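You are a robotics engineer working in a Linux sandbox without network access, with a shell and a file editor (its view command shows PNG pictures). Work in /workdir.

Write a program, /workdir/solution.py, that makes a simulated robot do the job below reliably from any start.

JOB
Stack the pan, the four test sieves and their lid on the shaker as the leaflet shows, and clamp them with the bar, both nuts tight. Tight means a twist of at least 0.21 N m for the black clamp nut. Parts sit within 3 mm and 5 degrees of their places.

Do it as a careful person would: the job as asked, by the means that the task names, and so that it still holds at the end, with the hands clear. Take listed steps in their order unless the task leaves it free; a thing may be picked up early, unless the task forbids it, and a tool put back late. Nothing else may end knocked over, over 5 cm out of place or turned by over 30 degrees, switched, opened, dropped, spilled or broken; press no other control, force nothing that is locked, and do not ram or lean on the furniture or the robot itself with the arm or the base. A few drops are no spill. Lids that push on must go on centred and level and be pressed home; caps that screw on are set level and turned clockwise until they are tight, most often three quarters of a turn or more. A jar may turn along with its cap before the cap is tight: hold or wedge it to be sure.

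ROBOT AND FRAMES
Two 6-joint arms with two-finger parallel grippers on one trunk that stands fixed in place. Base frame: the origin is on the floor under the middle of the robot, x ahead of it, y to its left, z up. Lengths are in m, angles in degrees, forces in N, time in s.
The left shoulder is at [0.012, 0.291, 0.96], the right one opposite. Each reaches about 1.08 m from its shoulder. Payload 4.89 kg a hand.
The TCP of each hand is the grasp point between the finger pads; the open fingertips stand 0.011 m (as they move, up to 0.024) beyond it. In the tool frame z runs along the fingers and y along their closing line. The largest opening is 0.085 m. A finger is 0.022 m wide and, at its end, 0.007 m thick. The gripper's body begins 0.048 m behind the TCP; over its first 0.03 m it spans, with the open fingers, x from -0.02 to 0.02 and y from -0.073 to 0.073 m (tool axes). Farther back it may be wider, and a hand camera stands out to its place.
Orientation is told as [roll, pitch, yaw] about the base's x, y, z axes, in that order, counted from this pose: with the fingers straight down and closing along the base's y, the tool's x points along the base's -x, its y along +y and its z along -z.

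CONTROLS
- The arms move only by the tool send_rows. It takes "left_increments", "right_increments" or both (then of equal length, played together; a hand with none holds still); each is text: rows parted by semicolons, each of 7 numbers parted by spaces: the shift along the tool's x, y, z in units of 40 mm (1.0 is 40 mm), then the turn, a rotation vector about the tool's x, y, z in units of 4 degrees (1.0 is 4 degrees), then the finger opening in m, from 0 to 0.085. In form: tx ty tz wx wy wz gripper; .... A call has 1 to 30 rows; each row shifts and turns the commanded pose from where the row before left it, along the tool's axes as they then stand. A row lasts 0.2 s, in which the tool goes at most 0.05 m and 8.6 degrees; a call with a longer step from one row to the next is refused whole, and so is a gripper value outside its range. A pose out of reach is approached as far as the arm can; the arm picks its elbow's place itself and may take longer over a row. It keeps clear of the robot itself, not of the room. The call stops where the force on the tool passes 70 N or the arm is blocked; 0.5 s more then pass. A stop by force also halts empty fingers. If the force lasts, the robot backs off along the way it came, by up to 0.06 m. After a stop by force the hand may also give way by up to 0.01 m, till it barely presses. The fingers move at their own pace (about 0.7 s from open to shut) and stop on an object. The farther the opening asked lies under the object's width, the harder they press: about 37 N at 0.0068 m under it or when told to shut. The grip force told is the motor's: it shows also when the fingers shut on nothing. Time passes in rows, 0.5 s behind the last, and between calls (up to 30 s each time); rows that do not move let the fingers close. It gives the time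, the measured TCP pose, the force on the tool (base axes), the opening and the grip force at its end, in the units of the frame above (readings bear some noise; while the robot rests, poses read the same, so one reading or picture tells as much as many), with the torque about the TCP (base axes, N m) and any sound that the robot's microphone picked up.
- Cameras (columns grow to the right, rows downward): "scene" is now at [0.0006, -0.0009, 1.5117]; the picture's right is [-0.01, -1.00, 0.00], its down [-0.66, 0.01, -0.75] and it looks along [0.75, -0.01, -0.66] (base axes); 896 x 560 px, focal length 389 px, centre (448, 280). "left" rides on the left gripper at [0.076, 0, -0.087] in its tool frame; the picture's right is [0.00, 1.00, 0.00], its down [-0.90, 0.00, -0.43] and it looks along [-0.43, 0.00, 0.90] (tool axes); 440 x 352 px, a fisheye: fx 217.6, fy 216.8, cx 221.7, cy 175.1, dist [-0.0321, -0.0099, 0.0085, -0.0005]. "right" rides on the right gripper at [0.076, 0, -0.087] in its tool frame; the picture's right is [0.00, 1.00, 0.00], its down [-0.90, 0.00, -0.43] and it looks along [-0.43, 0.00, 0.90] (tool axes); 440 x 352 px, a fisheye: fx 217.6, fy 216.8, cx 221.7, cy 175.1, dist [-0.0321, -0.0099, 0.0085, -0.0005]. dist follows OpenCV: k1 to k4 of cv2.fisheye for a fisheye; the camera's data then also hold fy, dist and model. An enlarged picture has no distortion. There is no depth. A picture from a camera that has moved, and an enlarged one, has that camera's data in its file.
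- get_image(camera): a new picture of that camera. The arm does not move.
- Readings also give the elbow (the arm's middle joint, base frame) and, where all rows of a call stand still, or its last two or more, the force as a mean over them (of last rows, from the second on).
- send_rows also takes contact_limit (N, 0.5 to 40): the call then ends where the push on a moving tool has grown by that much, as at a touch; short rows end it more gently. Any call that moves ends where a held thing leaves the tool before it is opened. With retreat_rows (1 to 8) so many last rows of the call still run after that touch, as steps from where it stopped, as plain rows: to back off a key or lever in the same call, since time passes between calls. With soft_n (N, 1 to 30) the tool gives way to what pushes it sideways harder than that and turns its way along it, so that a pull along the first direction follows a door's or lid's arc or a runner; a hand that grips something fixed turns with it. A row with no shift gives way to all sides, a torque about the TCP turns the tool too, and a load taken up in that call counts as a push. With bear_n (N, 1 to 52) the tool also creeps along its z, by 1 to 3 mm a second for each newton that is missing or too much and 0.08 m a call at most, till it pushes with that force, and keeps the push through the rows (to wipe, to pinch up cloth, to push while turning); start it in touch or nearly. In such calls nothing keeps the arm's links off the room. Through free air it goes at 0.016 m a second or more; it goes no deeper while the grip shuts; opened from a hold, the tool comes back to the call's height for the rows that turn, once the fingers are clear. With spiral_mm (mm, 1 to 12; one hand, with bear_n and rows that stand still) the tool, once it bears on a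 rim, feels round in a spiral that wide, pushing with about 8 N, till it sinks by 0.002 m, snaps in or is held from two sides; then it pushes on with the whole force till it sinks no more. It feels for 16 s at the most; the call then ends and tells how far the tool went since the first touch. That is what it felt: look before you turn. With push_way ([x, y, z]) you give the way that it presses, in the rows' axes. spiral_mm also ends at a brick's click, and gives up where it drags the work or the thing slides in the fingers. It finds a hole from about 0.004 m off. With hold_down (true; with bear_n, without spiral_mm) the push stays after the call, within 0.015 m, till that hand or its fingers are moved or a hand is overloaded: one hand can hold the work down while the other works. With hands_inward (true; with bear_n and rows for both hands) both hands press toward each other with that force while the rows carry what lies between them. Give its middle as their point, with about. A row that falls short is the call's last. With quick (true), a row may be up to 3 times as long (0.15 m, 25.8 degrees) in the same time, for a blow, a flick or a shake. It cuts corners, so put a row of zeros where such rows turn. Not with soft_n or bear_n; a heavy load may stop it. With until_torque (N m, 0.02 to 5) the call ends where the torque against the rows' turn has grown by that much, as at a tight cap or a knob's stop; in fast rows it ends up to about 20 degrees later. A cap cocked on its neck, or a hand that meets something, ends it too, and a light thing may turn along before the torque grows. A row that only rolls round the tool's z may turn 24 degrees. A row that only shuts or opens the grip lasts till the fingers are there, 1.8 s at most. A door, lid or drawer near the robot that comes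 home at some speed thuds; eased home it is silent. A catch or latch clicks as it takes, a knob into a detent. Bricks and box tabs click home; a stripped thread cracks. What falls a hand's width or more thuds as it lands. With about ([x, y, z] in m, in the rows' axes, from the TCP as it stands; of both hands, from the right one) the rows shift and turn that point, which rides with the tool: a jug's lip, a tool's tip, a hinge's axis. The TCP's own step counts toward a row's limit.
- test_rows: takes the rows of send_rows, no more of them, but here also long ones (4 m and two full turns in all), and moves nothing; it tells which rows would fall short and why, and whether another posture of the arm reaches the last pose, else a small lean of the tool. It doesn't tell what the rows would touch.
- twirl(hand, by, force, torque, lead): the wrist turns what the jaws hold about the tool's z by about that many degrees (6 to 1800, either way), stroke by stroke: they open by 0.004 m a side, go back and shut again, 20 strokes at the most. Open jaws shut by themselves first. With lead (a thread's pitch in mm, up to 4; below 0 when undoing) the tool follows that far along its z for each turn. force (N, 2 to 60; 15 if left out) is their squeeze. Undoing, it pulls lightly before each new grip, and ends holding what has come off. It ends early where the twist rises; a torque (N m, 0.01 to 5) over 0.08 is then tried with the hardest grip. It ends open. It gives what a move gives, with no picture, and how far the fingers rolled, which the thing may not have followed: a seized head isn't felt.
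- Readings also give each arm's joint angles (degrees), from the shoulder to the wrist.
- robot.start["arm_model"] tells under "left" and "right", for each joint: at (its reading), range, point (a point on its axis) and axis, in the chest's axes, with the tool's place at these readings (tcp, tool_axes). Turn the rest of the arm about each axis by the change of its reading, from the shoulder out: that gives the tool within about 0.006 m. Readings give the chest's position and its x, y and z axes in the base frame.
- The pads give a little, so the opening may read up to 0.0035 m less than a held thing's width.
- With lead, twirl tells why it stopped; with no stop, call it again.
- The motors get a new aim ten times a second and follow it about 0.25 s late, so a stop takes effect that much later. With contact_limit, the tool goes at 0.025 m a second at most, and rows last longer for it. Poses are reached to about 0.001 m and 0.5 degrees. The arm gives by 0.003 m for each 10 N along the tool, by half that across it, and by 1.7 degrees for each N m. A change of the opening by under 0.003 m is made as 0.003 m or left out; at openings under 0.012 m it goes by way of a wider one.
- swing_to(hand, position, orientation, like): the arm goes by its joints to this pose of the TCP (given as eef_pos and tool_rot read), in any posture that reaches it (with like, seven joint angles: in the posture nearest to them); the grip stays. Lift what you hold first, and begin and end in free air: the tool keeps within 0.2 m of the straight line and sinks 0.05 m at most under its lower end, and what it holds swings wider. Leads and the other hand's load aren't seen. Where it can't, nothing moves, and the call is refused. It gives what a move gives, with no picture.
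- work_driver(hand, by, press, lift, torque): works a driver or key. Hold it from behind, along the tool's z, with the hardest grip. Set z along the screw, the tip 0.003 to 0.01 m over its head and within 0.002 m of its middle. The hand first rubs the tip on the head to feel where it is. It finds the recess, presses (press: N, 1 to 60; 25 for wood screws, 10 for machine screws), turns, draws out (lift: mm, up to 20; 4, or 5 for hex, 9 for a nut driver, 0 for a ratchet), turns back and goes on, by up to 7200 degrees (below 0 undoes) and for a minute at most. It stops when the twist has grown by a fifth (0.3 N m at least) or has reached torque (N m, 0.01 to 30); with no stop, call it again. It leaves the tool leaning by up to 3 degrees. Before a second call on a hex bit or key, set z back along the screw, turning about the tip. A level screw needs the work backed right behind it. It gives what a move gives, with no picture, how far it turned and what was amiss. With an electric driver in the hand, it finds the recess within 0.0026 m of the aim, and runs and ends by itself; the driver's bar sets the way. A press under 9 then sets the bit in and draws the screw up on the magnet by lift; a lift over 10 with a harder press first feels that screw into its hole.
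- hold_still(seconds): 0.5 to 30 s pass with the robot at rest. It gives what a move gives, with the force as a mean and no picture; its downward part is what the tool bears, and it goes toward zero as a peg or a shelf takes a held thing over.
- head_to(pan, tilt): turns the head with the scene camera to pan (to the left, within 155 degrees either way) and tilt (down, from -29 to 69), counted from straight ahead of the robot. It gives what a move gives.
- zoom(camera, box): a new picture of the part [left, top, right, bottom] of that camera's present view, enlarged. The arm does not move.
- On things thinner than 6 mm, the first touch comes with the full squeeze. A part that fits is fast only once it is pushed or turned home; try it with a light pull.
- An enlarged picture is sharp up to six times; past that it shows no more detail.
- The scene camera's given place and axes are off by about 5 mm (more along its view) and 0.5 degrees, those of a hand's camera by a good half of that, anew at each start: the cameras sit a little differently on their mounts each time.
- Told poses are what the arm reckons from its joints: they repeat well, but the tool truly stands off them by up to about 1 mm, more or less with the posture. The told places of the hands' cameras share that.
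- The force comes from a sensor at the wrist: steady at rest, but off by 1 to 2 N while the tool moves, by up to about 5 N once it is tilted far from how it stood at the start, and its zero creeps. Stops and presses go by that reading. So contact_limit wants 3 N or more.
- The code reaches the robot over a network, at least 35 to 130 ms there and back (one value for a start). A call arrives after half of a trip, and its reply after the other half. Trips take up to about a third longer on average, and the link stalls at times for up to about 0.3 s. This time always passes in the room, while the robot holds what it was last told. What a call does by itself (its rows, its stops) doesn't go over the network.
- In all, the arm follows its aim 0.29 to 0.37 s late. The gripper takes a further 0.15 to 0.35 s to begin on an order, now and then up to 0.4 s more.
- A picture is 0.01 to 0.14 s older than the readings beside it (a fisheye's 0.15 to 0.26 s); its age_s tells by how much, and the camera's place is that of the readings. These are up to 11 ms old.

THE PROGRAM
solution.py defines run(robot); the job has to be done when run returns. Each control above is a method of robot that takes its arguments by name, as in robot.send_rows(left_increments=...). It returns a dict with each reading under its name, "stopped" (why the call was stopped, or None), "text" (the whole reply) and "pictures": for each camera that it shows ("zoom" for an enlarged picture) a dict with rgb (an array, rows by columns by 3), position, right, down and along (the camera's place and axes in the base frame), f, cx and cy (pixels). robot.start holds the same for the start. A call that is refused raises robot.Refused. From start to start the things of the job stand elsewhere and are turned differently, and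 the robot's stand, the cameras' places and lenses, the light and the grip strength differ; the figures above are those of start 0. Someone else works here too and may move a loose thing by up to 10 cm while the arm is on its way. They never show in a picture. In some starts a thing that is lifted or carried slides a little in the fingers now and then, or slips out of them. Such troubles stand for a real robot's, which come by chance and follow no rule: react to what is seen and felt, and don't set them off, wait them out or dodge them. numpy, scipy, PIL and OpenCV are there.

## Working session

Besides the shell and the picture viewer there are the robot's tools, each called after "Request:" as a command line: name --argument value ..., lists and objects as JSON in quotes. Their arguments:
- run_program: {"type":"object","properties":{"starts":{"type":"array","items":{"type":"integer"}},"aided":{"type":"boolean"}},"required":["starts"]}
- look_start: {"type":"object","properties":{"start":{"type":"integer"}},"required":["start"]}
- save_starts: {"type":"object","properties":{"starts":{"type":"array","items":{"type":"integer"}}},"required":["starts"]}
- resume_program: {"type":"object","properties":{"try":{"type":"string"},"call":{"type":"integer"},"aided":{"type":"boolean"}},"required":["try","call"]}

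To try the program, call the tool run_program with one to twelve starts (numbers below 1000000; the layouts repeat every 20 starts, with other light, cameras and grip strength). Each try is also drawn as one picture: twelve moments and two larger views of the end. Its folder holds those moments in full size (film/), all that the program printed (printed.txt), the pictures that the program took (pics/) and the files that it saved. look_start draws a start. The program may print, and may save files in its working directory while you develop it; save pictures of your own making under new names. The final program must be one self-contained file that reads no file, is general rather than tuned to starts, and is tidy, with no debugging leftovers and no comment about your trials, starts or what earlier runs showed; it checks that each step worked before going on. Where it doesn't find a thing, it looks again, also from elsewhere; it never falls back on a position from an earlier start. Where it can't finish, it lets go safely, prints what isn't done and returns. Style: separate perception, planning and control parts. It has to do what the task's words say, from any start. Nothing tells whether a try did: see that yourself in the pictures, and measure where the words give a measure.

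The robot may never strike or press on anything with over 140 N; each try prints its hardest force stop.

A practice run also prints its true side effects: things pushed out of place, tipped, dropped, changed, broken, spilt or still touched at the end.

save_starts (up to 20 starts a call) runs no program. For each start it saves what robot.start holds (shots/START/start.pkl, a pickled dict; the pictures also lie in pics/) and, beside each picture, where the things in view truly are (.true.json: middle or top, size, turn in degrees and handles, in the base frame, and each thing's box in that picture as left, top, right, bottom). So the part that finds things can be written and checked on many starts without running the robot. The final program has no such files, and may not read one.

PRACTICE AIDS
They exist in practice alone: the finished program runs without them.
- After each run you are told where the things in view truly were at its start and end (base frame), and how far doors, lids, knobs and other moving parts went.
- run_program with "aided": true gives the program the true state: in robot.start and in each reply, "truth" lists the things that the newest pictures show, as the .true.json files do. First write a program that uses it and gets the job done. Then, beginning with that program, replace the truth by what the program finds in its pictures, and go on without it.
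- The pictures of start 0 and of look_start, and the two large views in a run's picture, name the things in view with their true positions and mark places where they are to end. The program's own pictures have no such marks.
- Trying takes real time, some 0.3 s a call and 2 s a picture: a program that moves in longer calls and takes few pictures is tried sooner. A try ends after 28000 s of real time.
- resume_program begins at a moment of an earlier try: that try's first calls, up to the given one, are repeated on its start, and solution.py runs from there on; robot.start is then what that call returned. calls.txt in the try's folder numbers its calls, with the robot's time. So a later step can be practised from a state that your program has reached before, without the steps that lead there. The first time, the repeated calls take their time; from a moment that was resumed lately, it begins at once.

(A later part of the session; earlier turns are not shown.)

```bash
cd /workdir && cat src/e_job.py
```

```text
# ======================================================================================
# The job
# ======================================================================================

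BENCH_MIDDLE, BENCH_HALF = (0.85, 0.03), (0.33, 0.62)
LIKELY_FROM_HEAD, LIKELY_FROM_HAND, WELL_SUPPORTED = 0.75, 0.55, 0.4
SEATED_WITHIN, SEATED_LEAN = 0.0025, 3.0
FEELING_ROUND = np.vstack([np.zeros((2, 3)), 0.0015 * spokes(6), 0.003 * spokes(8)])
NUT_SHORT, BACK_OFF = 0.001, 75
ATTEMPTS = 6


@dataclass
class Load:
    """A part in the hand: its pose in the tool frame, and where it was taken from."""

    name: str
    hold: Pose
    origin: Pose


class Bench:
    """What is known of the shaker and the parts."""

    def __init__(self):
        self.shaker = None
        self.loose, self.placed, self.tight = {}, {}, set()

    def solids(self, handling=None):
        """All obstacles; while a part is handled, the fingers may come close to it and to what bears it."""
        if self.shaker is None:
            return []
        solids = fixed_solids(self.shaker, handling is not None)
        for name, pose in {**self.loose, **self.placed}.items():
            solids += part_solids(name, pose, name == handling or (handling is not None and name in self.placed))
        return solids

    def taken(self, but):
        """Where a part that lies on the bench can't be."""
        others = [part_solids(name, pose)[0] for name, pose in self.loose.items() if name != but]
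        return fixed_solids(self.shaker)[1:] + others

    def resting_height(self, name):
        kind = kind_of(name)
        return self.shaker.position[2] - PLATE_HEIGHT + kind.height + REST_HEIGHT * (kind is BAR)

    def on_bench(self, name, pose):
        return pose.position[2] < self.resting_height(name) + PLATE_HEIGHT / 2

    def seat_of(self, name):
        """A part of the stack goes onto the one beneath it, a trifle nearer to the shaker's axis."""
        seat = self.shaker @ Pose(SEATS[name])
        if name in BENEATH:
            offset = self.placed[BENEATH[name]].position - self.shaker.outward(SEATS[BENEATH[name]])
            seat = seat.shifted(offset - np.clip(offset, -0.0003, 0.0003))
        return seat

    def undone(self):
        return [f"the {name} is not in place" for name in SEATS if name not in self.placed] + [
            f"the {name} is not tight" for name in NUTS if name not in self.tight
        ]


def seated(name, pose, seat):
    offset = seat.inward(pose.position)
    play = 2 * SEATED_WITHIN * np.array([1, 1, 0.8 if kind_of(name) is NUT else 0.5])
    return bool(np.all(np.abs(offset) < play)) and pose.lean < SEATED_LEAN * (2 if kind_of(name) is NUT else 1)


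class Job:
    """The steps of the work. One arm works at a time."""

    def __init__(self, robot):
        self.robot, self.bench = robot, Bench()
        self.arms = {hand: Arm(robot, hand) for hand in SIDE}
        self.scene = Camera(robot, "scene")
        self.arm, self.load, self.astray = self.arms["left"], None, set()

    # ---- the arms ----

    def park(self, arm):
        goal = Pose(np.array([0.5, 0.58 * SIDE[arm.name], 1.12]), FINGERS_DOWN)
        if np.linalg.norm(arm.aim.position - goal.position) > 0.02:
            arm.travel(goal, self.bench.solids())

    def park_both(self):
        for arm in sorted(self.arms.values(), key=lambda arm: arm is not self.arm):
            self.park(arm)

    def send(self, hand, goal, opening):
        """Bring an empty hand to goal, with the other out of its way."""
        for arm in self.arms.values():
            if arm.name != hand:
                self.park(arm)
        self.arm = self.arms[hand]
        self.arm.opening = opening
        self.arm.travel(goal, self.bench.solids())

    # ---- looking ----

    def bench_from_head(self):
        self.park_both()
        self.scene.wide()
        corners = np.array([(x, y, 0) for x in (-0.9, 0.9) for y in (-0.05, 0.9)])
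        middle = np.array([*BENCH_MIDDLE, BENCH_HEIGHT])
        views = [self.scene.enlarged(middle + corners * (*BENCH_HALF, 0) * (1, side, 1)) for side in (1, -1)]
        return Overhead(views, BENCH_MIDDLE, BENCH_HALF)

    def find_shaker(self):
        for pan, tilt in ((0, 42), (12, 48), (-12, 36)):
            self.robot.head_to(pan=pan, tilt=tilt)
            pose, likeness = self.bench_from_head().find("shaker", BENCH_HEIGHT + PLATE_HEIGHT)
            if likeness > LIKELY_FROM_HEAD:
                self.bench.shaker = pose
                return
        raise Trouble("the shaker is not to be seen")

    def calibrate(self):
        """Look at the empty shaker from all round, to find it and how each hand's camera sits on its mount."""
        box = [(x, y, 0) for x in (-0.08, 0.08) for y in (-0.11, 0.11)] + [(0, y, ROD_LENGTH) for y in (-0.09, 0.09)]
        bench = self.bench
        from_head = bench.shaker
        for hand, arm in self.arms.items():
            views = []
            for yaw, tilt in ((80, -15), (20, 25), (-30, 10), (-90, 18)):
                target = bench.shaker.position + 0.03 * Z
                self.send(hand, viewpoint(hand, target, yaw * SIDE[hand], tilt, 0.33, bench.solids()), FULLY_OPEN)
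                if bench.shaker is from_head:
                    bench.shaker = Overhead([arm.wide()], target[:2], (0.16, 0.19)).find("shaker", from_head.position[2])[0]
                views.append(arm.enlarged(bench.shaker.outward(box)))
            freedom = [0.003, 0.003, 0.0003, 0, 0, 1]
            fit = fit_outline(views, shaker_outline, bench.shaker, freedom, [0.003] * 3 + [0.3] * 3)
            if fit.support < WELL_SUPPORTED:
                raise Trouble(f"the {hand} camera does not make out the shaker")
            arm.mount = fit.mount
            if hand == "left":
                bench.shaker = fit.pose
            else:
                arm.rebase(bench.shaker.position - fit.pose.position)
        self.scene.bias = self.scene.bias + (bench.shaker.position - from_head.position) * [1, 1, 0]

    def survey(self):
        """Find from the head what is still to be placed."""
        bench, overhead = self.bench, self.bench_from_head()
        known, bench.loose = bench.loose, {}
        for name in SEARCH_ORDER:
            if name not in bench.placed:
                pose, likeness = overhead.find(name, bench.resting_height(name), bench.taken(name))
                if likeness > LIKELY_FROM_HEAD:
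                    bench.loose[name] = pose
        nuts = [name for name in NUTS if name in bench.loose]
        bench.loose.update(zip(nuts, sorted((bench.loose[name] for name in nuts), key=lambda pose: -pose.position[1])))
        bench.loose = {**known, **bench.loose}

    def measure(self, name, pose, shift, lean, rise=None):
        """The pose of a part that lies about shift, rise and lean off pose, from a close look."""
        kind = kind_of(name)
        freedom = [shift, shift, rise or shift, lean, lean, 2 * (kind is BAR)]
        fit = fit_outline([self.arm.close_view(name, pose)], OUTLINES[kind], pose, freedom)
        if fit.support < WELL_SUPPORTED:
            raise Trouble(f"the {name} is not where it was expected")
        return fit.pose

    def sight(self, name, near):
        """Look with the working hand for a loose part round the pose near."""
        bench, overhead = self.bench, Overhead([self.arm.wide()], near.position[:2], (0.22, 0.22))
        on_bench = bench.on_bench(name, near)
        if on_bench:
            pose, likeness = overhead.find(name, bench.resting_height(name), bench.taken(name))
        else:
            pose, likeness = overhead.find(name, near.position[2], within=0.04)
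        if likeness < LIKELY_FROM_HAND:
            raise Trouble(f"the {name} is not where it was")
        rise = 0.001 if on_bench and name != "bar" else 0.005
        bench.loose[name] = self.measure(name, pose, 0.0025, 0 if on_bench else 3, rise)

    def places_to_search(self, name):
        """Where a part was last, then where the head sees it, then all over the bench."""
        bench = self.bench
        seat, height = bench.seat_of(name).position, bench.resting_height(name)
        last = bench.loose.pop(name).position if name in bench.loose else np.array([*BENCH_MIDDLE, 0])
        if np.linalg.norm(last - seat) < 0.1:
            yield seat
        yield np.array([*last[:2], height])
        self.survey()
        if name in bench.loose:
            yield bench.loose.pop(name).position
        spots = [np.array([x, y, height]) for x in (0.7, 0.95) for y in (-0.45, -0.2, 0.25, 0.5)]
        yield from sorted(spots, key=lambda spot: np.linalg.norm(spot - last))

    def search(self, name):
        for place in self.places_to_search(name):
            try:
                self.send(*lookout(place, self.bench.solids()), FULLY_OPEN)
                self.sight(name, Pose(place))
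                return
            except Trouble:
                continue
        raise Trouble(f"the {name} is nowhere to be seen")

    def sight_seat(self, name, grip):
        """Measure a seat from where the part will be held over it: the camera's errors then cancel."""
        bench, kind = self.bench, kind_of(name)
        seat = spun(bench.seat_of(name), grip.seat_yaw)
        if not bench.on_bench(name, bench.loose[name]):
            return seat
        self.send(grip.hand, (seat @ grip.grasp).shifted(kind.hover * Z), kind.opening)
        if name in BENEATH:
            beneath = BENEATH[name]
            bench.placed[beneath] = self.measure(beneath, bench.placed[beneath], 0.0015, 0.5)
            return spun(bench.seat_of(name), grip.seat_yaw)
        if kind is RING:
            outline, marks, size = shaker_outline, [0 * Z], 0.08
        else:
            sides = (1, -1) if kind is BAR else (np.sign(SEATS[name][1]),)
            outline, marks, size = rod_tips_outline, [side * ROD_OFFSET * Y + ROD_LENGTH * Z for side in sides], 0.02
        views = [self.arm.enlarged(bench.shaker.outward(mark + size * spokes(16))) for mark in marks]
        freedom = [0.0012, 0.0012, 0.0003 if kind is NUT else 0.001, 0, 0, 0.3 * (kind is BAR)]
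        fit = fit_outline(views, outline, bench.shaker, freedom)
        return fit.pose @ bench.shaker.inverse() @ seat if fit.support > WELL_SUPPORTED else seat

    # ---- moving parts ----

    def approach(self, name):
        """Bring a hand over a loose part; give the part's pose, the hand's pose on it, and the seat."""
        bench, kind = self.bench, kind_of(name)
        sighted_for = seat = None
        for _ in range(4):
            before = bench.loose[name]
            grip = plan_grip(name, before, bench.seat_of(name), bench.solids(name))
            if sighted_for != (grip.hand, grip.seat_yaw, *grip.grasp.position):
                sighted_for, seat = (grip.hand, grip.seat_yaw, *grip.grasp.position), self.sight_seat(name, grip)
            self.send(grip.hand, (spun(before, grip.pick_yaw) @ grip.grasp).shifted(APPROACH * Z), kind.opening)
            self.sight(name, before)
            part = bench.loose[name]
            turn = wrapped(part.yaw - grip.pick_yaw, 180) if kind is BAR else 0
            part = spun(part, grip.pick_yaw + turn)
            goal = part @ grip.grasp
            clear = np.isfinite(strain_of(grip.hand, [goal], bench.solids(name), kind.opening)[0])
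            if clear and abs(turn) < 8 and np.linalg.norm(part.position - before.position) < 0.012:
                return part, goal, seat
        raise Trouble(f"the {name} does not stay put")

    def pick(self, name, part, goal):
        arm = self.arm
        stopped = arm.straight(goal.shifted(0.033 * Z), step=0.008, rest=0, contact_limit=6)
        if stopped or arm.straight(goal, step=0.005, contact_limit=6):
            raise Trouble(f"the fingers met something on their way to the {name}")
        arm.set_opening(0)
        if not arm.holds(kind_of(name)):
            raise Trouble(f"the fingers missed the {name}")
        self.load = Load(name, arm.pose.inverse() @ part, part)
        del self.bench.loose[name]
        arm.straight(goal.shifted(APPROACH * Z), step=0.012)
        self.check_load()

    def check_load(self):
        """See that the part is still held, and how it sits in the fingers; give its pose."""
        arm, load = self.arm, self.load
        if not arm.holds(kind_of(load.name)):
            raise Trouble(f"the {load.name} has slipped out of the fingers")
        pose = self.measure(load.name, arm.pose @ load.hold, 0.002, 2)
        load.hold = arm.pose.inverse() @ pose
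        return pose

    def carry(self, place, height):
        """Bring the held part to height over place."""
        load = self.load
        goal = (place @ load.hold.inverse()).shifted(height * Z)
        self.arm.travel(goal, self.bench.solids(), load_balls(load.name, load.hold))

    def lower(self, name, seat):
        """Lower the held part till it rests; while it catches on an edge, try again a little aside."""
        arm, hover = self.arm, kind_of(name).hover
        for offset in FEELING_ROUND:
            self.check_load()
            goal = seat.shifted(offset) @ self.load.hold.inverse()
            arm.straight(goal.shifted((hover - 0.004) * Z), step=0.002, turn=1)
            arm.straight(goal.shifted(-0.003 * Z), step=0.002, contact_limit=8)
            if seated(name, self.check_load(), seat):
                return
            arm.straight(goal.shifted(hover * Z), step=0.004)
        raise Trouble(f"the {name} does not go into its seat")

    def release(self):
        """Let go of the held part and draw the hand up; the part counts as loose."""
        arm, load, self.load = self.arm, self.load, None
        self.bench.loose[load.name] = arm.pose @ load.hold
        arm.set_opening(kind_of(load.name).opening)
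        arm.rise(APPROACH, rest=2)

    def install(self, name):
        """Bring a part to its seat."""
        bench = self.bench
        if name in self.astray or name not in bench.loose:
            self.search(name)
        self.astray.add(name)
        seat = bench.seat_of(name)
        if not seated(name, bench.loose[name], seat):
            part, goal, seat = self.approach(name)
            self.pick(name, part, goal)
            self.carry(seat, kind_of(name).hover)
            self.lower(name, seat)
            self.release()
            bench.loose[name] = self.measure(name, bench.loose[name], 0.001, 2, 0.002)
            if not seated(name, bench.loose[name], seat):
                raise Trouble(f"the {name} did not stay in its seat")
        bench.placed[name] = bench.loose.pop(name)

    def withdraw(self, name):
        """After a mishap: set down what is held, open the fingers and draw the hand up."""
        arm, load = self.arm, self.load
        if load:
            if arm.holds(kind_of(name)):
                with suppress(Trouble):
                    arm.rise(0.02)
                    self.carry(load.origin, APPROACH)
            if arm.holds(kind_of(name)):
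                drop = (arm.pose @ load.hold).position[2] - self.bench.resting_height(name) + 0.005
                arm.straight(arm.aim.shifted(-drop * Z), step=0.004, contact_limit=8)
            self.release()
        elif name:
            arm.set_opening(max(arm.opening, kind_of(name).opening))
            arm.rise(0.03)

    # ---- the clamp ----

    @contextmanager
    def spanner_on(self, name):
        """Put a hand round a nut that is on its rod, and take it away afterwards."""
        bench, nut = self.bench, self.bench.placed[name]
        strokes = plan_strokes(nut, bench.solids(name))
        spanner = Spanner(self.arms[strokes.hand], nut, bench.seat_of(name).position[2] - THREAD_RUN, strokes)
        self.send(strokes.hand, spanner.pose_at(0).shifted(0.03 * Z), Spanner.OPEN)
        if self.arm.straight(spanner.pose_at(0), step=0.005, contact_limit=8):
            raise Trouble(f"the fingers met something on their way to the {name}")
        try:
            yield spanner
        finally:
            bench.placed[name] = Pose(spanner.centre)
        spanner.swing(0)
        self.arm.rise(0.03, rest=2)

    def run_down(self, name):
        """Screw a nut down till it is just short of the bar: one nut alone would tip the bar."""
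        bench = self.bench
        short = bench.seat_of(name).position[2] - THREAD_RUN + NUT_SHORT
        with self.spanner_on(name) as spanner:
            self.measure(name, Pose(spanner.centre), 0.001, 0, 0.002)
            spanner.turn(360 * max(spanner.centre[2] - short, 0.0001) / THREAD_PITCH, Spanner.LIGHT_GRIP)
            spanner.swing(0)
            self.measure(name, Pose(spanner.centre), 0.001, 0, 0.002)
        self.measure("bar", bench.placed["bar"], 0.001, 2, 0.002)

    def make_snug(self, spanner):
        if not spanner.turn(360 * THREAD_RUN / THREAD_PITCH, Spanner.LIGHT_GRIP):
            raise Trouble("a nut does not come home")

    def balance(self, name):
        """Bring a nut home, which tips the bar against the other nut; then ease it so that the bar can lie level."""
        with self.spanner_on(name) as spanner:
            self.make_snug(spanner)
            spanner.turn(-BACK_OFF, Spanner.HARD_GRIP)

    def tighten(self, name):
        self.bench.tight.discard(name)
        with self.spanner_on(name) as spanner:
            twist = spanner.tighten()
        if twist < 1.15 * TIGHT:
            raise Trouble(f"the {name} stands a twist of only {twist:.2f} N m")
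        self.bench.tight.add(name)
        print(f"the {name} stands a twist of {twist:.2f} N m")

    def check_clamp(self, name):
        if not seated("bar", self.measure("bar", self.bench.placed["bar"], 0.001, 2, 0.002), self.bench.placed["bar"]):
            raise Trouble("the bar does not lie level")

    # ---- the whole ----

    def attempt(self, step, name=None):
        """Do a step; after a mishap, withdraw and do it again."""
        for _ in range(ATTEMPTS):
            try:
                return step(name) if name else step()
            except (Trouble, self.robot.Refused) as trouble:
                print(f"{trouble}; trying again")
                self.withdraw(name)
        raise Trouble(f"{ATTEMPTS} attempts have failed")

    def do(self):
        for step in (self.find_shaker, self.calibrate, self.survey):
            self.attempt(step)
        for name in SEATS:
            self.attempt(self.install, name)
            if name in NUTS:
                nut = self.bench.placed[name]
                self.bench.placed[name] = Pose(np.array([*nut.position[:2], self.bench.seat_of(name).position[2]]))
                self.attempt(self.run_down, name)
        first, second = NUTS
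        self.attempt(self.balance, second)
        for name in (first, second, first):
            self.attempt(self.tighten, name)
        self.check_clamp(first)


def run(robot):
    job = Job(robot)
    for part_of_job in (job.do, job.park_both):
        try:
            part_of_job()
        except (Trouble, robot.Refused) as trouble:
            print(f"Giving up: {trouble}")
    print("; ".join(job.bench.undone()) or "The stack is clamped.")
```

```bash
cd /workdir && cat dev/dbg.py dev/build.sh dev/sub.py
```

```text
import pickle as _pk, time as _time, traceback as _tb, builtins as _bi
from PIL import Image as _Im
np.set_printoptions(precision=4,suppress=True,linewidth=200)
_log=open('log.txt','w');_N=[0];SAVE=True;_SPY=[None]
def say(*a): _bi.print(*[np.round(x,2) if isinstance(x,np.ndarray) and np.abs(x).max()>2 else x for x in a],file=_log,flush=True)
def print(*a): say('PRINT',_N[0],*a);_bi.print(*a)
class Spy:
    def __init__(s,r): s.r=r;s.start=r.start;s.Refused=r.Refused;s.truth=r.start.get('truth');s.last=None;_SPY[0]=s
    def __getattr__(s,name):
        def call(**kw):
            _N[0]+=1;t=getattr(s.r,name)(**kw)
            if t.get('truth') is not None: s.truth=t['truth']
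            if name in('send_rows','hold_still','twirl'):
                h='left' if 'left_increments' in kw else 'right' if 'right_increments' in kw else kw.get('hand',s.last or 'left');s.last=h
                rows=kw.get(h+'_increments','');o={k:v for k,v in kw.items() if 'increments' not in k}
                say(' #%d %.1f %s %s n%d'%(_N[0],t['clock'],name[:4],h[0],len(rows.split(';'))),o or '',t[h+'_eef_pos'],t[h+'_tool_rot'],'F',t[h+'_force'],'T',t[h+'_torque'],'w',t[h+'_width'],t[h+'_grip_force'],
                    ' | '.join(l[:300] for l in t['text'].split('\n') if not l.startswith(('left','right','chest','head','clock'))))
            return t
        return call
def flat(p): return p and (p.position,p.axes)
def keep(view,name,**extra):
    _Im.fromarray(view.picture['rgb']).save(name+'.png')
    _pk.dump(dict(picture={k:v for k,v in view.picture.items() if k!='rgb'},camera=flat(view.camera),hand=flat(view.hand),opening=view.opening,truth=_SPY[0].truth,**extra),open(name+'.pk','wb'))
def near_truth(p,key):
    T=[t for t in _SPY[0].truth or [] if any(k in t['name'] for k in dict(rin=('test sieve','pan'),lid=('lid',),bar=('clamp bar',),nut=('nut',)).get(key,()))]
    top=lambda t:np.array([*t['centre'][:2],t['foot_top_z'][1]-(.024 if key=='lid' else 0)])
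    if not T: return ''
    t=min(T,key=lambda t:np.linalg.norm(top(t)-p.position));return 'err %s tilt %s'%(np.round((p.position-top(t))*1000,1),t.get('tilt'))
_fit=fit_outline
def fit_outline(views,outline_from,pose,freedom,*a):
    r=_fit(views,outline_from,pose,freedom,*a);nm=getattr(outline_from,'__name__','x')[:3]
    say('  fit',_N[0],nm,'at',r.pose.position,'d',np.round((r.pose.position-pose.position)*1000,1),np.round(turn_of(r.pose.axes@pose.axes.T),1),'lean %.1f sup %.2f'%(r.pose.lean,r.support),*((r.mount.position*1000,turn_of(r.mount.axes)) if a else ()),near_truth(r.pose,nm))
    if SAVE:
        for i,v in enumerate(views): keep(v,'v%03d_%s%d'%(_N[0],nm,i),start=flat(pose),fit=flat(r.pose),freedom=freedom)
    return r
_find=Overhead.find
def _f(s,name,height,*a):
    r=_find(s,name,height,*a);say('  find',_N[0],name,r[0].position,'%.0f'%r[0].yaw,'like %.2f'%r[1])
    if SAVE:
        for i,v in enumerate(s.views): keep(v,'v%03d_find%d'%(_N[0],i))
    return r
Overhead.find=_f
_pg=plan_grip
def plan_grip(name,*a,**k):
    g=_pg(name,*a,**k);say('PLAN',name,g.hand,'cost %.2f'%g.cost,'tool',np.round(tool_angles((turned(g.pick_yaw*Z)@g.grasp.axes))),np.round(tool_angles((turned(g.seat_yaw*Z)@g.grasp.axes))));return g
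_ps=plan_strokes
def plan_strokes(*a):
    g=_ps(*a);say('STROKES',g.hand,g.middle,g.half,'cost %.1f'%g.cost,np.round(tool_angles(g.grasp.axes)));return g
_seated=seated
def seated(name,pose,seat):
    r=_seated(name,pose,seat)
    if np.linalg.norm(pose.position-seat.position)<.05: say('SEAT',_N[0],name,np.round(seat.inward(pose.position)*1000,1),'lean %.1f'%pose.lean,r)
    return r
_TW=[];_lg=Spanner.let_go
def _letgo(s,d): _TW.append(s.twist);return _lg(s,d)
Spanner.let_go=_letgo
_turn=Spanner.turn
def _t(s,d,o):
    _TW.clear();r=_turn(s,d,o);say('TURN',_N[0],'%.0f'%d,np.round(_TW,2),r);return r
Spanner.turn=_t
_sw=Spanner.swing
def _swing(s,angle,speed=8.0):
    _sw(s,angle,speed)
    if speed<5: _TW.append(s.twist)
Spanner.swing=_swing
_ti=Spanner.tighten
def _tig(s):
    _TW.clear();r=_ti(s);say('TIGHTEN',_N[0],np.round(_TW,2),'%.2f'%r);return r
Spanner.tighten=_tig
def _state(s):
    b=s.bench
    return dict(shaker=flat(b.shaker),loose={k:flat(v) for k,v in b.loose.items()},placed={k:flat(v) for k,v in b.placed.items()},cams={c.name:(flat(c.mount),c.bias) for c in (*s.arms.values(),s.scene)},opening={h:a.opening for h,a in s.arms.items()},call=_N[0],arm=s.arm.name,astray=s.astray)
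Job.state=_state
def restored(robot,st):
    pics={}
    for c in('left','right','scene'): pics.update(robot.get_image(camera=c)['pictures'])
    robot.start['pictures']=pics
    j=Job(Spy(robot));b=j.bench;b.shaker=Pose(*st['shaker']);b.loose={k:Pose(*v) for k,v in st['loose'].items()};b.placed={k:Pose(*v) for k,v in st['placed'].items()}
    for h,a in j.arms.items(): a.mount=Pose(*st['cams'][h][0]);a.rebase(st['cams'][h][1]);a.opening=st['opening'][h]
    j.scene.bias=st['cams']['scene'][1];j.arm=j.arms[st['arm']];j.astray=st['astray'];return j
_att=Job.attempt
def _attempt(s,step,*a):
    say('==',step.__name__,*a,'from call',_N[0])
    if s.bench.shaker: _pk.dump(s.state(),open('state_%03d.pk'%_N[0],'wb'))
    r=_att(s,step,*a)
    if step.__name__=='survey': keep(s.scene.enlarged(np.array([(1.2,y,z) for y in(0.02,.48) for z in(.74,1.02)])),'leaflet')
    return r
Job.attempt=_attempt
_run=run
def run(robot):
    try: _run(Spy(robot))
    except Exception: say(_tb.format_exc());_bi.print(_tb.format_exc()[-300:])
#!/bin/bash
cd /workdir
if [ -z "$1" ]; then cat src/*.py > solution.py; else cat src/*.py dev/dbg.py "$@" > solution.py; fi
python3 -c "compile(open('solution.py').read(),'solution.py','exec')"
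A,B,C,D,J=['/workdir/src/'+f for f in('a_model.py','b_see.py','c_plan.py','d_act.py','e_job.py')]
def sub(path,a,b):
    s=open(path).read();assert s.count(a)==1,(path,a,s.count(a));open(path,'w').write(s.replace(a,b))
def between(path,a,b,new):
    s=open(path).read();assert s.count(a)==1,(a,s.count(a));i=s.index(a);j=s.index(b,i+1) if b else len(s);open(path,'w').write(s[:i]+new+s[j:])
```

```bash
cd /workdir && ls runs | tail -8; for s in 21 22 23 29; do echo "--- $s"; grep -hE "^(TURN|TIGHTEN|PRINT|STROKES|== (run|bal|tig))" runs/016_start$s/log.txt | cut -c1-330; done
```

```text
012_start0
013_start0
014_start0
015_start0
016_start21
016_start22
016_start23
016_start29
--- 21
== run_down nut left from call 178
STROKES left -22.5 75.0 cost 3.7 [  0. -10.   0.]
TURN 233 1872 [0.03 0.06 0.05 0.02 0.04 0.08 0.03 0.02 0.05 0.04 0.07 0.06 0.02] False
PRINT 247 the fingers missed the nut right; trying again
== run_down nut right from call 270
STROKES right 22.5 60.0 cost 6.1 [  0. -20.   0.]
TURN 281 1872 [0.16 0.22] True
== balance nut right from call 286
STROKES right 22.5 52.5 cost 6.1 [  0. -20.   0.]
TURN 296 2160 [0.17 0.17] True
TURN 300 -75 [-0.15] False
== tighten nut left from call 302
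STROKES left -22.5 75.0 cost 3.7 [  0. -10.   0.]
TIGHTEN 408 [ 0.03  0.02  0.02 -0.   -0.01  0.01 -0.    0.01  0.    0.02  0.01  0.01  0.02  0.03  0.02  0.03  0.03  0.01  0.02  0.02 -0.02 -0.   -0.    0.01 -0.02  0.01  0.   -0.01  0.    0.01  0.03  0.01  0.
PRINT 410 the nut left stands a twist of 0.34 N m
== tighten nut right from call 410
STROKES right 22.5 52.5 cost 6.1 [  0. -20.   0.]
TIGHTEN 515 [0.03 0.09 0.14 0.09 0.2  0.11 0.1  0.15 0.19 0.17 0.22 0.21 0.16 0.19 0.11 0.13 0.17 0.15 0.12 0.1  0.13 0.22 0.17 0.21 0.17 0.17 0.21 0.17 0.09 0.19 0.21 0.18 0.09 0.1  0.17 0.12 0.17 0.26 0.17
PRINT 517 the nut right stands a twist of 0.25 N m
== tighten nut left from call 517
STROKES left -22.5 75.0 cost 3.6 [  0. -10.   0.]
TIGHTEN 527 [0.35 0.54 0.42 0.29] 0.40
PRINT 529 the nut left stands a twist of 0.40 N m
PRINT 531 The stack is clamped.
--- 22
== run_down nut left from call 181
STROKES left -22.5 75.0 cost 3.8 [  0. -10.   0.]
TURN 236 1872 [ 0.02  0.05  0.04  0.02  0.05  0.04  0.06  0.03 -0.01  0.07  0.04 -0.    0.02] False
== run_down nut right from call 260
STROKES right 22.5 52.5 cost 6.1 [  0. -20.   0.]
TURN 279 1872 [0.11 0.07 0.1  0.13] True
== balance nut right from call 284
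STROKES right 22.5 52.5 cost 6.1 [  0. -20.   0.]
TURN 322 2160 [0.07 0.07 0.09 0.06 0.12 0.08 0.07 0.1  0.1 ] True
TURN 326 -75 [-0.04] False
== tighten nut left from call 328
STROKES left -22.5 75.0 cost 3.6 [ 0. -5.  0.]
TIGHTEN 469 [ 0.01  0.01  0.02  0.02  0.01  0.03  0.02  0.01 -0.01  0.01  0.03  0.01  0.02  0.02  0.02  0.01  0.03  0.01  0.03  0.03  0.03  0.02  0.01  0.01  0.01  0.02  0.02  0.    0.01  0.02  0.01 -0.01  0.02
PRINT 471 the nut left stands a twist of 0.25 N m
== tighten nut right from call 471
STROKES right 22.5 60.0 cost 6.1 [  0. -20.   0.]
TIGHTEN 565 [0.09 0.11 0.1  0.19 0.17 0.17 0.16 0.22 0.19 0.29 0.25 0.2  0.23 0.19 0.21 0.25 0.17 0.12 0.17 0.15 0.18 0.25 0.27 0.2  0.18 0.22 0.21 0.23 0.23 0.22 0.21 0.2  0.06 0.14 0.08 0.13 0.14 0.14 0.16
PRINT 567 the nut right stands a twist of 0.33 N m
== tighten nut left from call 567
STROKES left -22.5 75.0 cost 3.6 [ 0. -5.  0.]
TIGHTEN 708 [ 0.13  0.33  0.27  0.14  0.02  0.35  0.2   0.14  0.06  0.33  0.24  0.15  0.04  0.33  0.22  0.13  0.11  0.46  0.21  0.16  0.02  0.36  0.2   0.14  0.03  0.31  0.22  0.12  0.    0.39  0.22  0.15 -0.06
PRINT 710 the nut left stands a twist of 0.26 N m
PRINT 712 The stack is clamped.
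--- 23
== run_down nut left from call 178
STROKES left -22.5 75.0 cost 3.8 [  0. -10.   0.]
TURN 233 1872 [-0.01 -0.02  0.05  0.02 -0.    0.01 -0.    0.02  0.05  0.02 -0.    0.03  0.03] False
== run_down nut right from call 257
STROKES right 22.5 52.5 cost 6.1 [  0. -20.   0.]
TURN 332 1872 [ 0.05  0.05  0.01  0.04  0.02  0.02  0.04 -0.02  0.01  0.03  0.06 -0.    0.04  0.02 -0.01  0.03  0.02 -0.01] False
== balance nut right from call 337
STROKES right 22.5 60.0 cost 6.1 [  0. -20.   0.]
TURN 355 2160 [-0.    0.03  0.23  0.27] True
TURN 359 -75 [-0.26] False
== tighten nut left from call 361
STROKES left -15.0 75.0 cost 3.6 [ 0. -5.  0.]
TIGHTEN 502 [ 0.06  0.07  0.09  0.07  0.11  0.17  0.2   0.31  0.25  0.19  0.22  0.15  0.33  0.24  0.22  0.12  0.28  0.39  0.24  0.22  0.21  0.43  0.27  0.24  0.11  0.34  0.35  0.21  0.15  0.42  0.32  0.21  0.16
PRINT 504 the nut left stands a twist of 0.31 N m
== tighten nut right from call 504
STROKES right 22.5 60.0 cost 6.1 [  0. -20.   0.]
TIGHTEN 621 [0.25 0.13 0.22 0.25 0.23 0.22 0.16 0.37 0.29 0.25 0.1  0.34 0.32 0.18 0.16 0.27 0.32 0.21 0.19 0.3  0.36 0.3  0.24 0.25 0.35 0.29 0.2  0.09 0.36 0.29 0.2  0.05 0.37 0.29 0.19 0.15 0.46 0.27 0.25
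PRINT 623 the nut right stands a twist of 0.30 N m
== tighten nut left from call 623
STROKES left -15.0 75.0 cost 3.6 [ 0. -5.  0.]
PRINT 624 the right hand did not get there: out of reach; trying again
STROKES left -15.0 75.0 cost 3.6 [ 0. -5.  0.]
TIGHTEN 767 [0.27 0.2  0.08 0.22 0.3  0.1  0.03 0.22 0.22 0.2  0.12 0.28 0.19 0.04 0.02 0.21 0.25 0.16 0.07 0.08 0.22 0.22 0.06 0.19 0.28 0.22 0.02 0.13 0.31 0.25 0.08 0.17 0.24 0.19 0.   0.2  0.37 0.26 0.11
PRINT 769 the nut left stands a twist of 0.32 N m
PRINT 771 Giving up: the left hand did not get there: out of reach
PRINT 771 The stack is clamped.
--- 29
== run_down nut left from call 178
STROKES left -22.5 75.0 cost 3.7 [  0. -10.   0.]
TURN 233 1872 [ 0.02 -0.01  0.02  0.04 -0.    0.02  0.02  0.01  0.01  0.01  0.    0.03  0.  ] False
== run_down nut right from call 257
STROKES right 22.5 52.5 cost 6.1 [  0. -20.   0.]
TURN 272 1872 [0.09 0.12 0.13] True
== balance nut right from call 277
STROKES right 22.5 52.5 cost 6.2 [  0. -20.   0.]
TURN 287 2160 [0.18 0.11] True
TURN 291 -75 [-0.12] False
== tighten nut left from call 293
STROKES left -22.5 75.0 cost 3.6 [ 0. -5.  0.]
TIGHTEN 434 [ 0.02  0.01  0.02  0.03  0.01  0.02  0.04  0.04  0.04  0.01 -0.    0.02  0.02  0.02  0.01  0.01  0.04  0.03  0.03  0.03  0.02  0.02  0.01  0.01  0.02  0.03  0.02  0.02  0.02  0.02  0.02  0.02  0.01
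PRINT 436 the nut left stands a twist of only 0.22 N m; trying again
STROKES left -22.5 75.0 cost 3.6 [ 0. -5.  0.]
TIGHTEN 578 [0.28 0.25 0.2  0.08 0.29 0.27 0.2  0.09 0.27 0.28 0.24 0.13 0.2  0.26 0.24 0.15 0.08 0.28 0.21 0.17 0.02 0.29 0.26 0.18 0.09 0.3  0.19 0.19 0.08 0.25 0.26 0.22 0.07 0.24 0.27 0.2  0.11 0.21 0.22
PRINT 580 the nut left stands a twist of only 0.24 N m; trying again
STROKES left -22.5 75.0 cost 3.6 [ 0. -5.  0.]
TIGHTEN 722 [ 0.36  0.27  0.16  0.07  0.35  0.26  0.18  0.05  0.37  0.27  0.17  0.07  0.38  0.27  0.18  0.07  0.41  0.29  0.2   0.14  0.35  0.26  0.19  0.09  0.35  0.27  0.19  0.1   0.32  0.28  0.2   0.11  0.3
PRINT 724 the nut left stands a twist of 0.26 N m
== tighten nut right from call 724
STROKES right 22.5 60.0 cost 6.2 [  0. -20.   0.]
PRINT 725 the left hand did not get there: out of reach; trying again
STROKES right 22.5 60.0 cost 6.2 [  0. -20.   0.]
TIGHTEN 785 [0.05 0.1  0.05 0.12 0.14 0.19 0.15 0.08 0.18 0.14 0.24 0.24 0.22 0.36 0.32 0.27 0.09 0.1  0.11 0.1  0.14 0.12 0.18 0.17 0.15 0.21 0.21 0.35 0.32 0.27 0.25 0.28 0.22 0.09 0.12 0.08 0.13 0.13 0.16
PRINT 787 the nut right stands a twist of 0.33 N m
== tighten nut left from call 787
STROKES left -22.5 75.0 cost 3.6 [ 0. -5.  0.]
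TIGHTEN 928 [ 0.09  0.28  0.28  0.19  0.07  0.27  0.26  0.17  0.09  0.25  0.25  0.18  0.09  0.26  0.29  0.2   0.1   0.23  0.28  0.19  0.1   0.21  0.28  0.21  0.08  0.25  0.27  0.23  0.12  0.23  0.3   0.22  0.12
PRINT 930 the nut left stands a twist of only 0.22 N m; trying again
STROKES left -22.5 75.0 cost 3.6 [ 0. -5.  0.]
TIGHTEN 1072 [0.17 0.05 0.39 0.27 0.17 0.06 0.4  0.25 0.15 0.05 0.4  0.22 0.15 0.08 0.37 0.27 0.15 0.08 0.39 0.29 0.13 0.06 0.36 0.25 0.17 0.07 0.34 0.25 0.17 0.09 0.36 0.27 0.18 0.08 0.24 0.25 0.14 0.09 0.33
PRINT 1074 the nut left stands a twist of only 0.23 N m; trying again
STROKES left -22.5 75.0 cost 3.6 [ 0. -5.  0.]
TIGHTEN 1216 [ 0.19  0.1   0.09  0.29  0.18  0.09  0.07  0.27  0.2   0.01  0.02  0.3   0.2   0.09  0.08  0.29  0.18  0.09  0.06  0.32  0.18  0.11  0.08  0.33  0.22  0.13  0.05  0.3   0.21  0.15  0.05  0.32  0.22
PRINT 1218 the nut left stands a twist of 0.25 N m
PRINT 1219 Giving up: the bar does not lie level
PRINT 1220 The stack is clamped.
```

```bash
cd /workdir && ls runs/016_start23 | grep -v "^v[0-9]" | head -40; cat runs/016_start23/printed.txt | tail -30; sed -n '/== balance/,/== tighten nut right/p' runs/016_start23/log.txt | cut -c1-220 | head -70
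```

```text
calls.txt
film
film.png
leaflet.pk
leaflet.png
log.txt
pics
printed.txt
solution.py
state_006.pk
state_024.pk
state_029.pk
state_047.pk
state_065.pk
state_084.pk
state_103.pk
state_121.pk
state_140.pk
state_160.pk
state_178.pk
state_238.pk
state_257.pk
state_337.pk
state_361.pk
state_504.pk
state_623.pk
the nut left stands a twist of 0.31 N m
the nut right stands a twist of 0.30 N m
the right hand did not get there: out of reach; trying again
the nut left stands a twist of 0.32 N m
Giving up: the left hand did not get there: out of reach
The stack is clamped.
== balance nut right from call 337
STROKES right 22.5 60.0 cost 6.1 [  0. -20.   0.]
 #338 743.1 send r n5  [0.8699, -0.0252, 0.9995] [0.0, -20.1, 22.7] F [0.6, 0.0, 0.5] T [-0.06, 0.11, -0.03] w 0.0423 0.1 
 #339 745.4 send r n8 {'contact_limit': 8} [0.8701, -0.0257, 0.969] [0.0, -20.1, 22.7] F [0.2, 0.3, 0.9] T [-0.09, 0.06, -0.01] w 0.0423 0.1 
 #340 747.9 send r n9  [0.8754, -0.0293, 0.9692] [0.1, -20.1, 82.7] F [0.8, -0.6, 0.6] T [0.03, 0.12, 0.05] w 0.0423 0.1 
 #341 749.4 send r n1  [0.8747, -0.0291, 0.9693] [0.2, -20.1, 82.7] F [0.5, -0.1, 0.5] T [-0.01, 0.12, 0.07] w 0.0316 17.9 
 #342 753.5 send r n16  [0.8712, -0.0213, 0.9692] [0.0, -20.1, -37.8] F [-1.2, -4.8, 0.9] T [0.15, 0.0, 0.03] w 0.0316 18.0 
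 #343 755.3 send r n1  [0.8712, -0.0213, 0.9692] [0.1, -20.1, -37.9] F [0.3, -0.8, 0.8] T [0.09, 0.04, 0.01] w 0.042 0.0 
 #344 759.2 send r n16  [0.8749, -0.0296, 0.9695] [-0.2, -20.0, 82.6] F [0.6, -0.4, 0.4] T [0.03, 0.09, 0.02] w 0.042 0.0 
 #345 760.7 send r n1  [0.8746, -0.0295, 0.9696] [0.3, -19.9, 82.5] F [-3.9, -0.8, 0.3] T [0.01, 0.05, 0.04] w 0.0316 18.0 
 #346 764.6 send r n16  [0.871, -0.0209, 0.9691] [-0.2, -20.1, -37.4] F [2.1, -3.2, 1.0] T [-0.03, 0.22, 0.05] w 0.0316 17.8 
 #347 765.9 send r n1  [0.8709, -0.0198, 0.9693] [-0.2, -20.1, -37.4] F [0.2, -0.8, 0.7] T [0.09, 0.02, 0.01] w 0.042 0.1 
 #348 769.8 send r n16  [0.8758, -0.0303, 0.9689] [0.2, -20.2, 82.6] F [0.8, -0.3, 0.6] T [-0.01, 0.12, 0.05] w 0.042 0.1 
 #349 771.3 send r n1  [0.8747, -0.0297, 0.9693] [0.4, -20.2, 82.7] F [-4.9, -1.1, 1.0] T [0.0, 0.37, 0.08] w 0.0316 18.1 
 #350 775.5 send r n16  [0.8712, -0.0211, 0.9687] [-0.3, -20.1, -36.9] F [-0.1, -5.5, 2.1] T [-0.16, 0.26, 0.26] w 0.0316 17.3 
 #351 777.0 send r n1  [0.8711, -0.0212, 0.9687] [-0.3, -20.1, -36.9] F [0.4, -1.1, 0.9] T [0.12, 0.08, 0.04] w 0.0417 0.2 
 #352 780.9 send r n16  [0.876, -0.0293, 0.9681] [0.0, -19.9, 82.6] F [1.0, -0.3, 0.7] T [0.0, 0.16, 0.04] w 0.0417 0.1 
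 #353 782.4 send r n1  [0.8748, -0.0292, 0.9683] [0.4, -19.7, 82.7] F [-7.2, -2.4, 0.5] T [0.0, 0.14, 0.13] w 0.0316 17.6 
 #354 786.4 send r n16  [0.8718, -0.0216, 0.969] [-0.2, -20.4, -37.2] F [2.2, -4.5, 1.0] T [-0.12, 0.11, 0.3] w 0.0313 17.7 
 #355 788.1 send r n1  [0.8718, -0.0217, 0.969] [-0.2, -20.4, -37.2] F [0.2, -0.5, 0.9] T [0.05, 0.04, 0.02] w 0.0417 0.0 
TURN 355 2160 [-0.    0.03  0.23  0.27] True
 #356 789.6 send r n4  [0.8697, -0.0213, 0.9689] [-0.1, -20.2, -15.0] F [-0.1, -0.2, 0.8] T [0.0, 0.03, 0.01] w 0.0417 0.1 
 #357 791.5 send r n1  [0.8692, -0.0227, 0.969] [-0.4, -19.9, -15.1] F [-4.5, -5.9, 1.6] T [-0.14, 0.09, 0.03] w 0.032 23.6 
 #358 794.5 send r n11  [0.873, -0.0282, 0.9679] [0.1, -19.9, 59.6] F [-0.1, -0.7, 0.7] T [0.07, 0.19, -0.25] w 0.0308 22.9 
 #359 795.9 send r n1  [0.873, -0.0282, 0.9679] [0.2, -19.9, 60.2] F [0.6, -0.5, 0.3] T [0.04, 0.09, 0.01] w 0.0423 0.1 
TURN 359 -75 [-0.26] False
 #360 797.8 send r n6  [0.8711, -0.0259, 0.9676] [0.4, -20.0, 22.5] F [-0.1, -0.9, 0.4] T [0.09, 0.03, 0.05] w 0.0423 0.1 
 #361 799.5 send r n5  [0.8702, -0.026, 0.9982] [0.4, -20.0, 22.5] F [0.3, -0.9, 0.4] T [0.09, 0.06, 0.04] w 0.0423 0.0 
== tighten nut left from call 361
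STROKES left -15.0 75.0 cost 3.6 [ 0. -5.  0.]
 #362 805.1 send r n24  [0.499, -0.581, 1.1204] [0.3, 0.0, -0.1] F [0.4, 0.2, 0.5] T [-0.05, 0.05, 0.01] w 0.0423 0.0 
 #363 810.2 send l n22  [0.8732, 0.1249, 0.9955] [0.2, -4.8, -14.6] F [-0.3, 0.4, 0.2] T [-0.04, -0.03, 0.01] w 0.0423 0.1 
 #364 812.3 send l n7 {'contact_limit': 8} [0.8733, 0.1249, 0.967] [0.2, -4.9, -14.6] F [0.3, 0.0, -0.1] T [0.03, 0.05, 0.03] w 0.0423 0.0 
 #365 815.2 send l n11  [0.8742, 0.1236, 0.9663] [-0.1, -5.2, 60.2] F [0.4, 0.4, -0.4] T [-0.04, 0.06, 0.02] w 0.0423 0.1 
 #366 816.5 send l n1  [0.8746, 0.1235, 0.9664] [-0.1, -5.2, 60.2] F [2.4, -0.9, -0.1] T [0.01, 0.1, 0.0] w 0.0313 23.0 
 #367 818.0 send l n4  [0.8745, 0.1235, 0.9664] [-0.1, -5.2, 52.7] F [-0.2, -0.2, 0.6] T [-0.03, 0.03, 0.08] w 0.0313 23.0 
 #368 819.5 send l n4  [0.8745, 0.1236, 0.9664] [-0.1, -5.2, 45.3] F [0.2, -0.4, 0.5] T [0.02, 0.04, 0.09] w 0.0313 22.5 
 #369 821.0 send l n4  [0.8744, 0.1236, 0.9664] [0.1, -5.2, 37.6] F [3.9, -0.6, 0.9] T [0.01, 0.05, 0.11] w 0.0313 22.9 
 #370 822.5 send l n4  [0.8744, 0.1236, 0.9663] [0.2, -5.3, 30.3] F [5.4, -3.1, 0.4] T [0.08, 0.11, 0.09] w 0.0313 22.8 
 #371 824.0 send l n4  [0.8743, 0.1237, 0.9663] [0.3, -5.3, 22.6] F [5.4, -3.5, 0.0] T [0.14, 0.15, 0.13] w 0.0313 22.9 
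 #372 825.6 send l n4  [0.8743, 0.1238, 0.9662] [0.1, -5.4, 15.3] F [5.3, -3.9, 0.5] T [0.13, 0.13, 0.19] w 0.0313 21.9 
 #373 827.1 send l n4  [0.8741, 0.1239, 0.9662] [0.0, -5.4, 8.0] F [4.6, -2.6, 0.2] T [0.16, 0.08, 0.22] w 0.0308 23.0 
 #374 828.6 send l n4  [0.8736, 0.1239, 0.9665] [-0.1, -5.4, 0.7] F [3.7, -2.2, -0.2] T [0.03, 0.03, 0.33] w 0.0313 23.2 
 #375 830.1 send l n4  [0.874, 0.1241, 0.9664] [-0.1, -5.3, -6.9] F [4.8, -4.4, 0.0] T [0.0, 0.01, 0.27] w 0.0316 23.2 
 #376 831.6 send l n4  [0.8734, 0.1243, 0.9663] [-0.1, -5.1, -14.3] F [2.4, -3.9, -0.4] T [-0.07, 0.05, 0.2] w 0.032 22.9 
 #377 833.1 send l n4  [0.873, 0.1247, 0.9661] [0.0, -5.2, -22.3] F [1.2, -6.2, -0.5] T [0.18, 0.0, 0.23] w 0.032 22.9 
 #378 834.6 send l n4  [0.8735, 0.1246, 0.9662] [0.1, -5.1, -29.7] F [1.5, -5.5, -0.3] T [-0.02, 0.1, 0.16] w 0.0313 22.5 
 #379 836.1 send l n4  [0.8739, 0.125, 0.9664] [0.0, -5.2, -36.6] F [-0.4, -5.1, 0.0] T [-0.08, 0.09, 0.34] w 0.0313 22.7 
 #380 837.6 send l n4  [0.8738, 0.1255, 0.9663] [-0.1, -5.2, -44.2] F [-1.9, -5.2, -0.3] T [0.0, 0.07, 0.25] w 0.0316 22.7 
 #381 839.1 send l n4  [0.8741, 0.1254, 0.9662] [0.0, -5.1, -52.1] F [0.7, -4.9, -0.8] T [-0.1, 0.06, 0.24] w 0.032 22.8 
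 #382 840.6 send l n4  [0.8737, 0.126, 0.966] [-0.2, -5.1, -59.6] F [-2.4, -4.4, 0.4] T [0.06, -0.05, 0.13] w 0.0316 22.8 
 #383 842.1 send l n4  [0.874, 0.1261, 0.966] [-0.2, -5.1, -66.9] F [-3.9, -2.8, -0.1] T [0.05, -0.13, 0.29] w 0.0308 22.6 
 #384 843.6 send l n4  [0.8741, 0.1268, 0.9661] [0.0, -5.1, -74.5] F [-0.6, -2.2, 0.6] T [-0.08, 0.07, 0.41] w 0.0316 23.6 
 #385 845.1 send l n4  [0.8746, 0.1264, 0.966] [-0.2, -5.0, -82.1] F [-1.5, -2.2, -0.6] T [-0.1, 0.0, 0.26] w 0.032 22.7 
 #386 846.6 send l n4  [0.875, 0.1265, 0.9661] [-0.2, -4.8, -89.6] F [-3.0, -1.5, 0.6] T [-0.08, 0.08, 0.23] w 0.0316 22.5 
 #387 848.1 send l n1  [0.8762, 0.1276, 0.966] [-0.2, -4.7, -90.1] F [0.4, 0.2, -0.2] T [-0.02, 0.06, 0.02] w 0.042 0.1 
 #388 852.8 send l n20  [0.8741, 0.1237, 0.9663] [0.1, -5.0, 60.0] F [-0.6, -0.2, -0.3] T [0.05, -0.08, 0.03] w 0.042 0.2 
 #389 854.8 send l n1  [0.8747, 0.1237, 0.9665] [-0.1, -5.0, 60.0] F [1.7, -0.8, -0.1] T [0.04, 0.07, 0.0] w 0.0316 22.5 
 #390 856.3 send l n4  [0.8744, 0.1236, 0.9664] [-0.2, -5.1, 53.1] F [6.3, -2.8, 0.2] T [0.16, -0.01, 0.24] w 0.0313 23.1 
 #391 857.8 send l n4  [0.8749, 0.1243, 0.9662] [-0.3, -5.3, 45.9] F [7.4, -0.9, 0.2] T [0.1, 0.01, 0.46] w 0.0313 23.0 
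 #392 859.3 send l n4  [0.8746, 0.124, 0.9662] [-0.1, -5.0, 38.1] F [3.3, -1.6, 0.2] T [0.05, -0.08, 0.3] w 0.032 22.8 
 #393 860.8 send l n4  [0.8739, 0.1236, 0.9662] [-0.3, -5.2, 30.5] F [3.9, -1.3, 0.1] T [0.08, 0.22, 0.27] w 0.032 22.9 
 #394 862.3 send l n4  [0.8735, 0.1235, 0.9662] [-0.1, -5.1, 22.7] F [4.9, -3.9, 0.4] T [0.11, 0.08, 0.13] w 0.0313 22.7 
 #395 863.8 send l n4  [0.8743, 0.124, 0.9662] [-0.2, -5.2, 15.9] F [5.6, -4.5, 0.4] T [0.18, -0.04, 0.37] w 0.0313 22.5 
 #396 865.3 send l n4  [0.8732, 0.1235, 0.9662] [-0.2, -5.0, 8.3] F [3.0, -2.2, 0.5] T [-0.02, 0.03, 0.37] w 0.0316 22.4 
 #397 866.8 send l n4  [0.8732, 0.1237, 0.9662] [-0.1, -5.2, 0.5] F [1.7, -3.4, 0.1] T [0.09, 0.0, 0.23] w 0.032 23.1 
 #398 868.3 send l n4  [0.8728, 0.124, 0.9663] [-0.2, -4.9, -7.1] F [0.5, -3.1, -0.1] T [0.07, 0.1, 0.17] w 0.0316 22.4 
 #399 869.8 send l n4  [0.8737, 0.124, 0.9663] [-0.2, -5.0, -14.2] F [3.7, -4.2, -0.1] T [0.0, -0.09, 0.44] w 0.0313 23.1 
 #400 871.4 send l n4  [0.8731, 0.1249, 0.9662] [0.0, -5.1, -22.0] F [0.9, -4.7, -0.1] T [-0.05, 0.07, 0.34] w 0.0316 22.7 
 #401 873.0 send l n4  [0.8732, 0.1252, 0.9662] [0.0, -5.1, -29.7] F [0.8, -6.1, -0.1] T [-0.1, 0.03, 0.23] w 0.032 23.0 
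```

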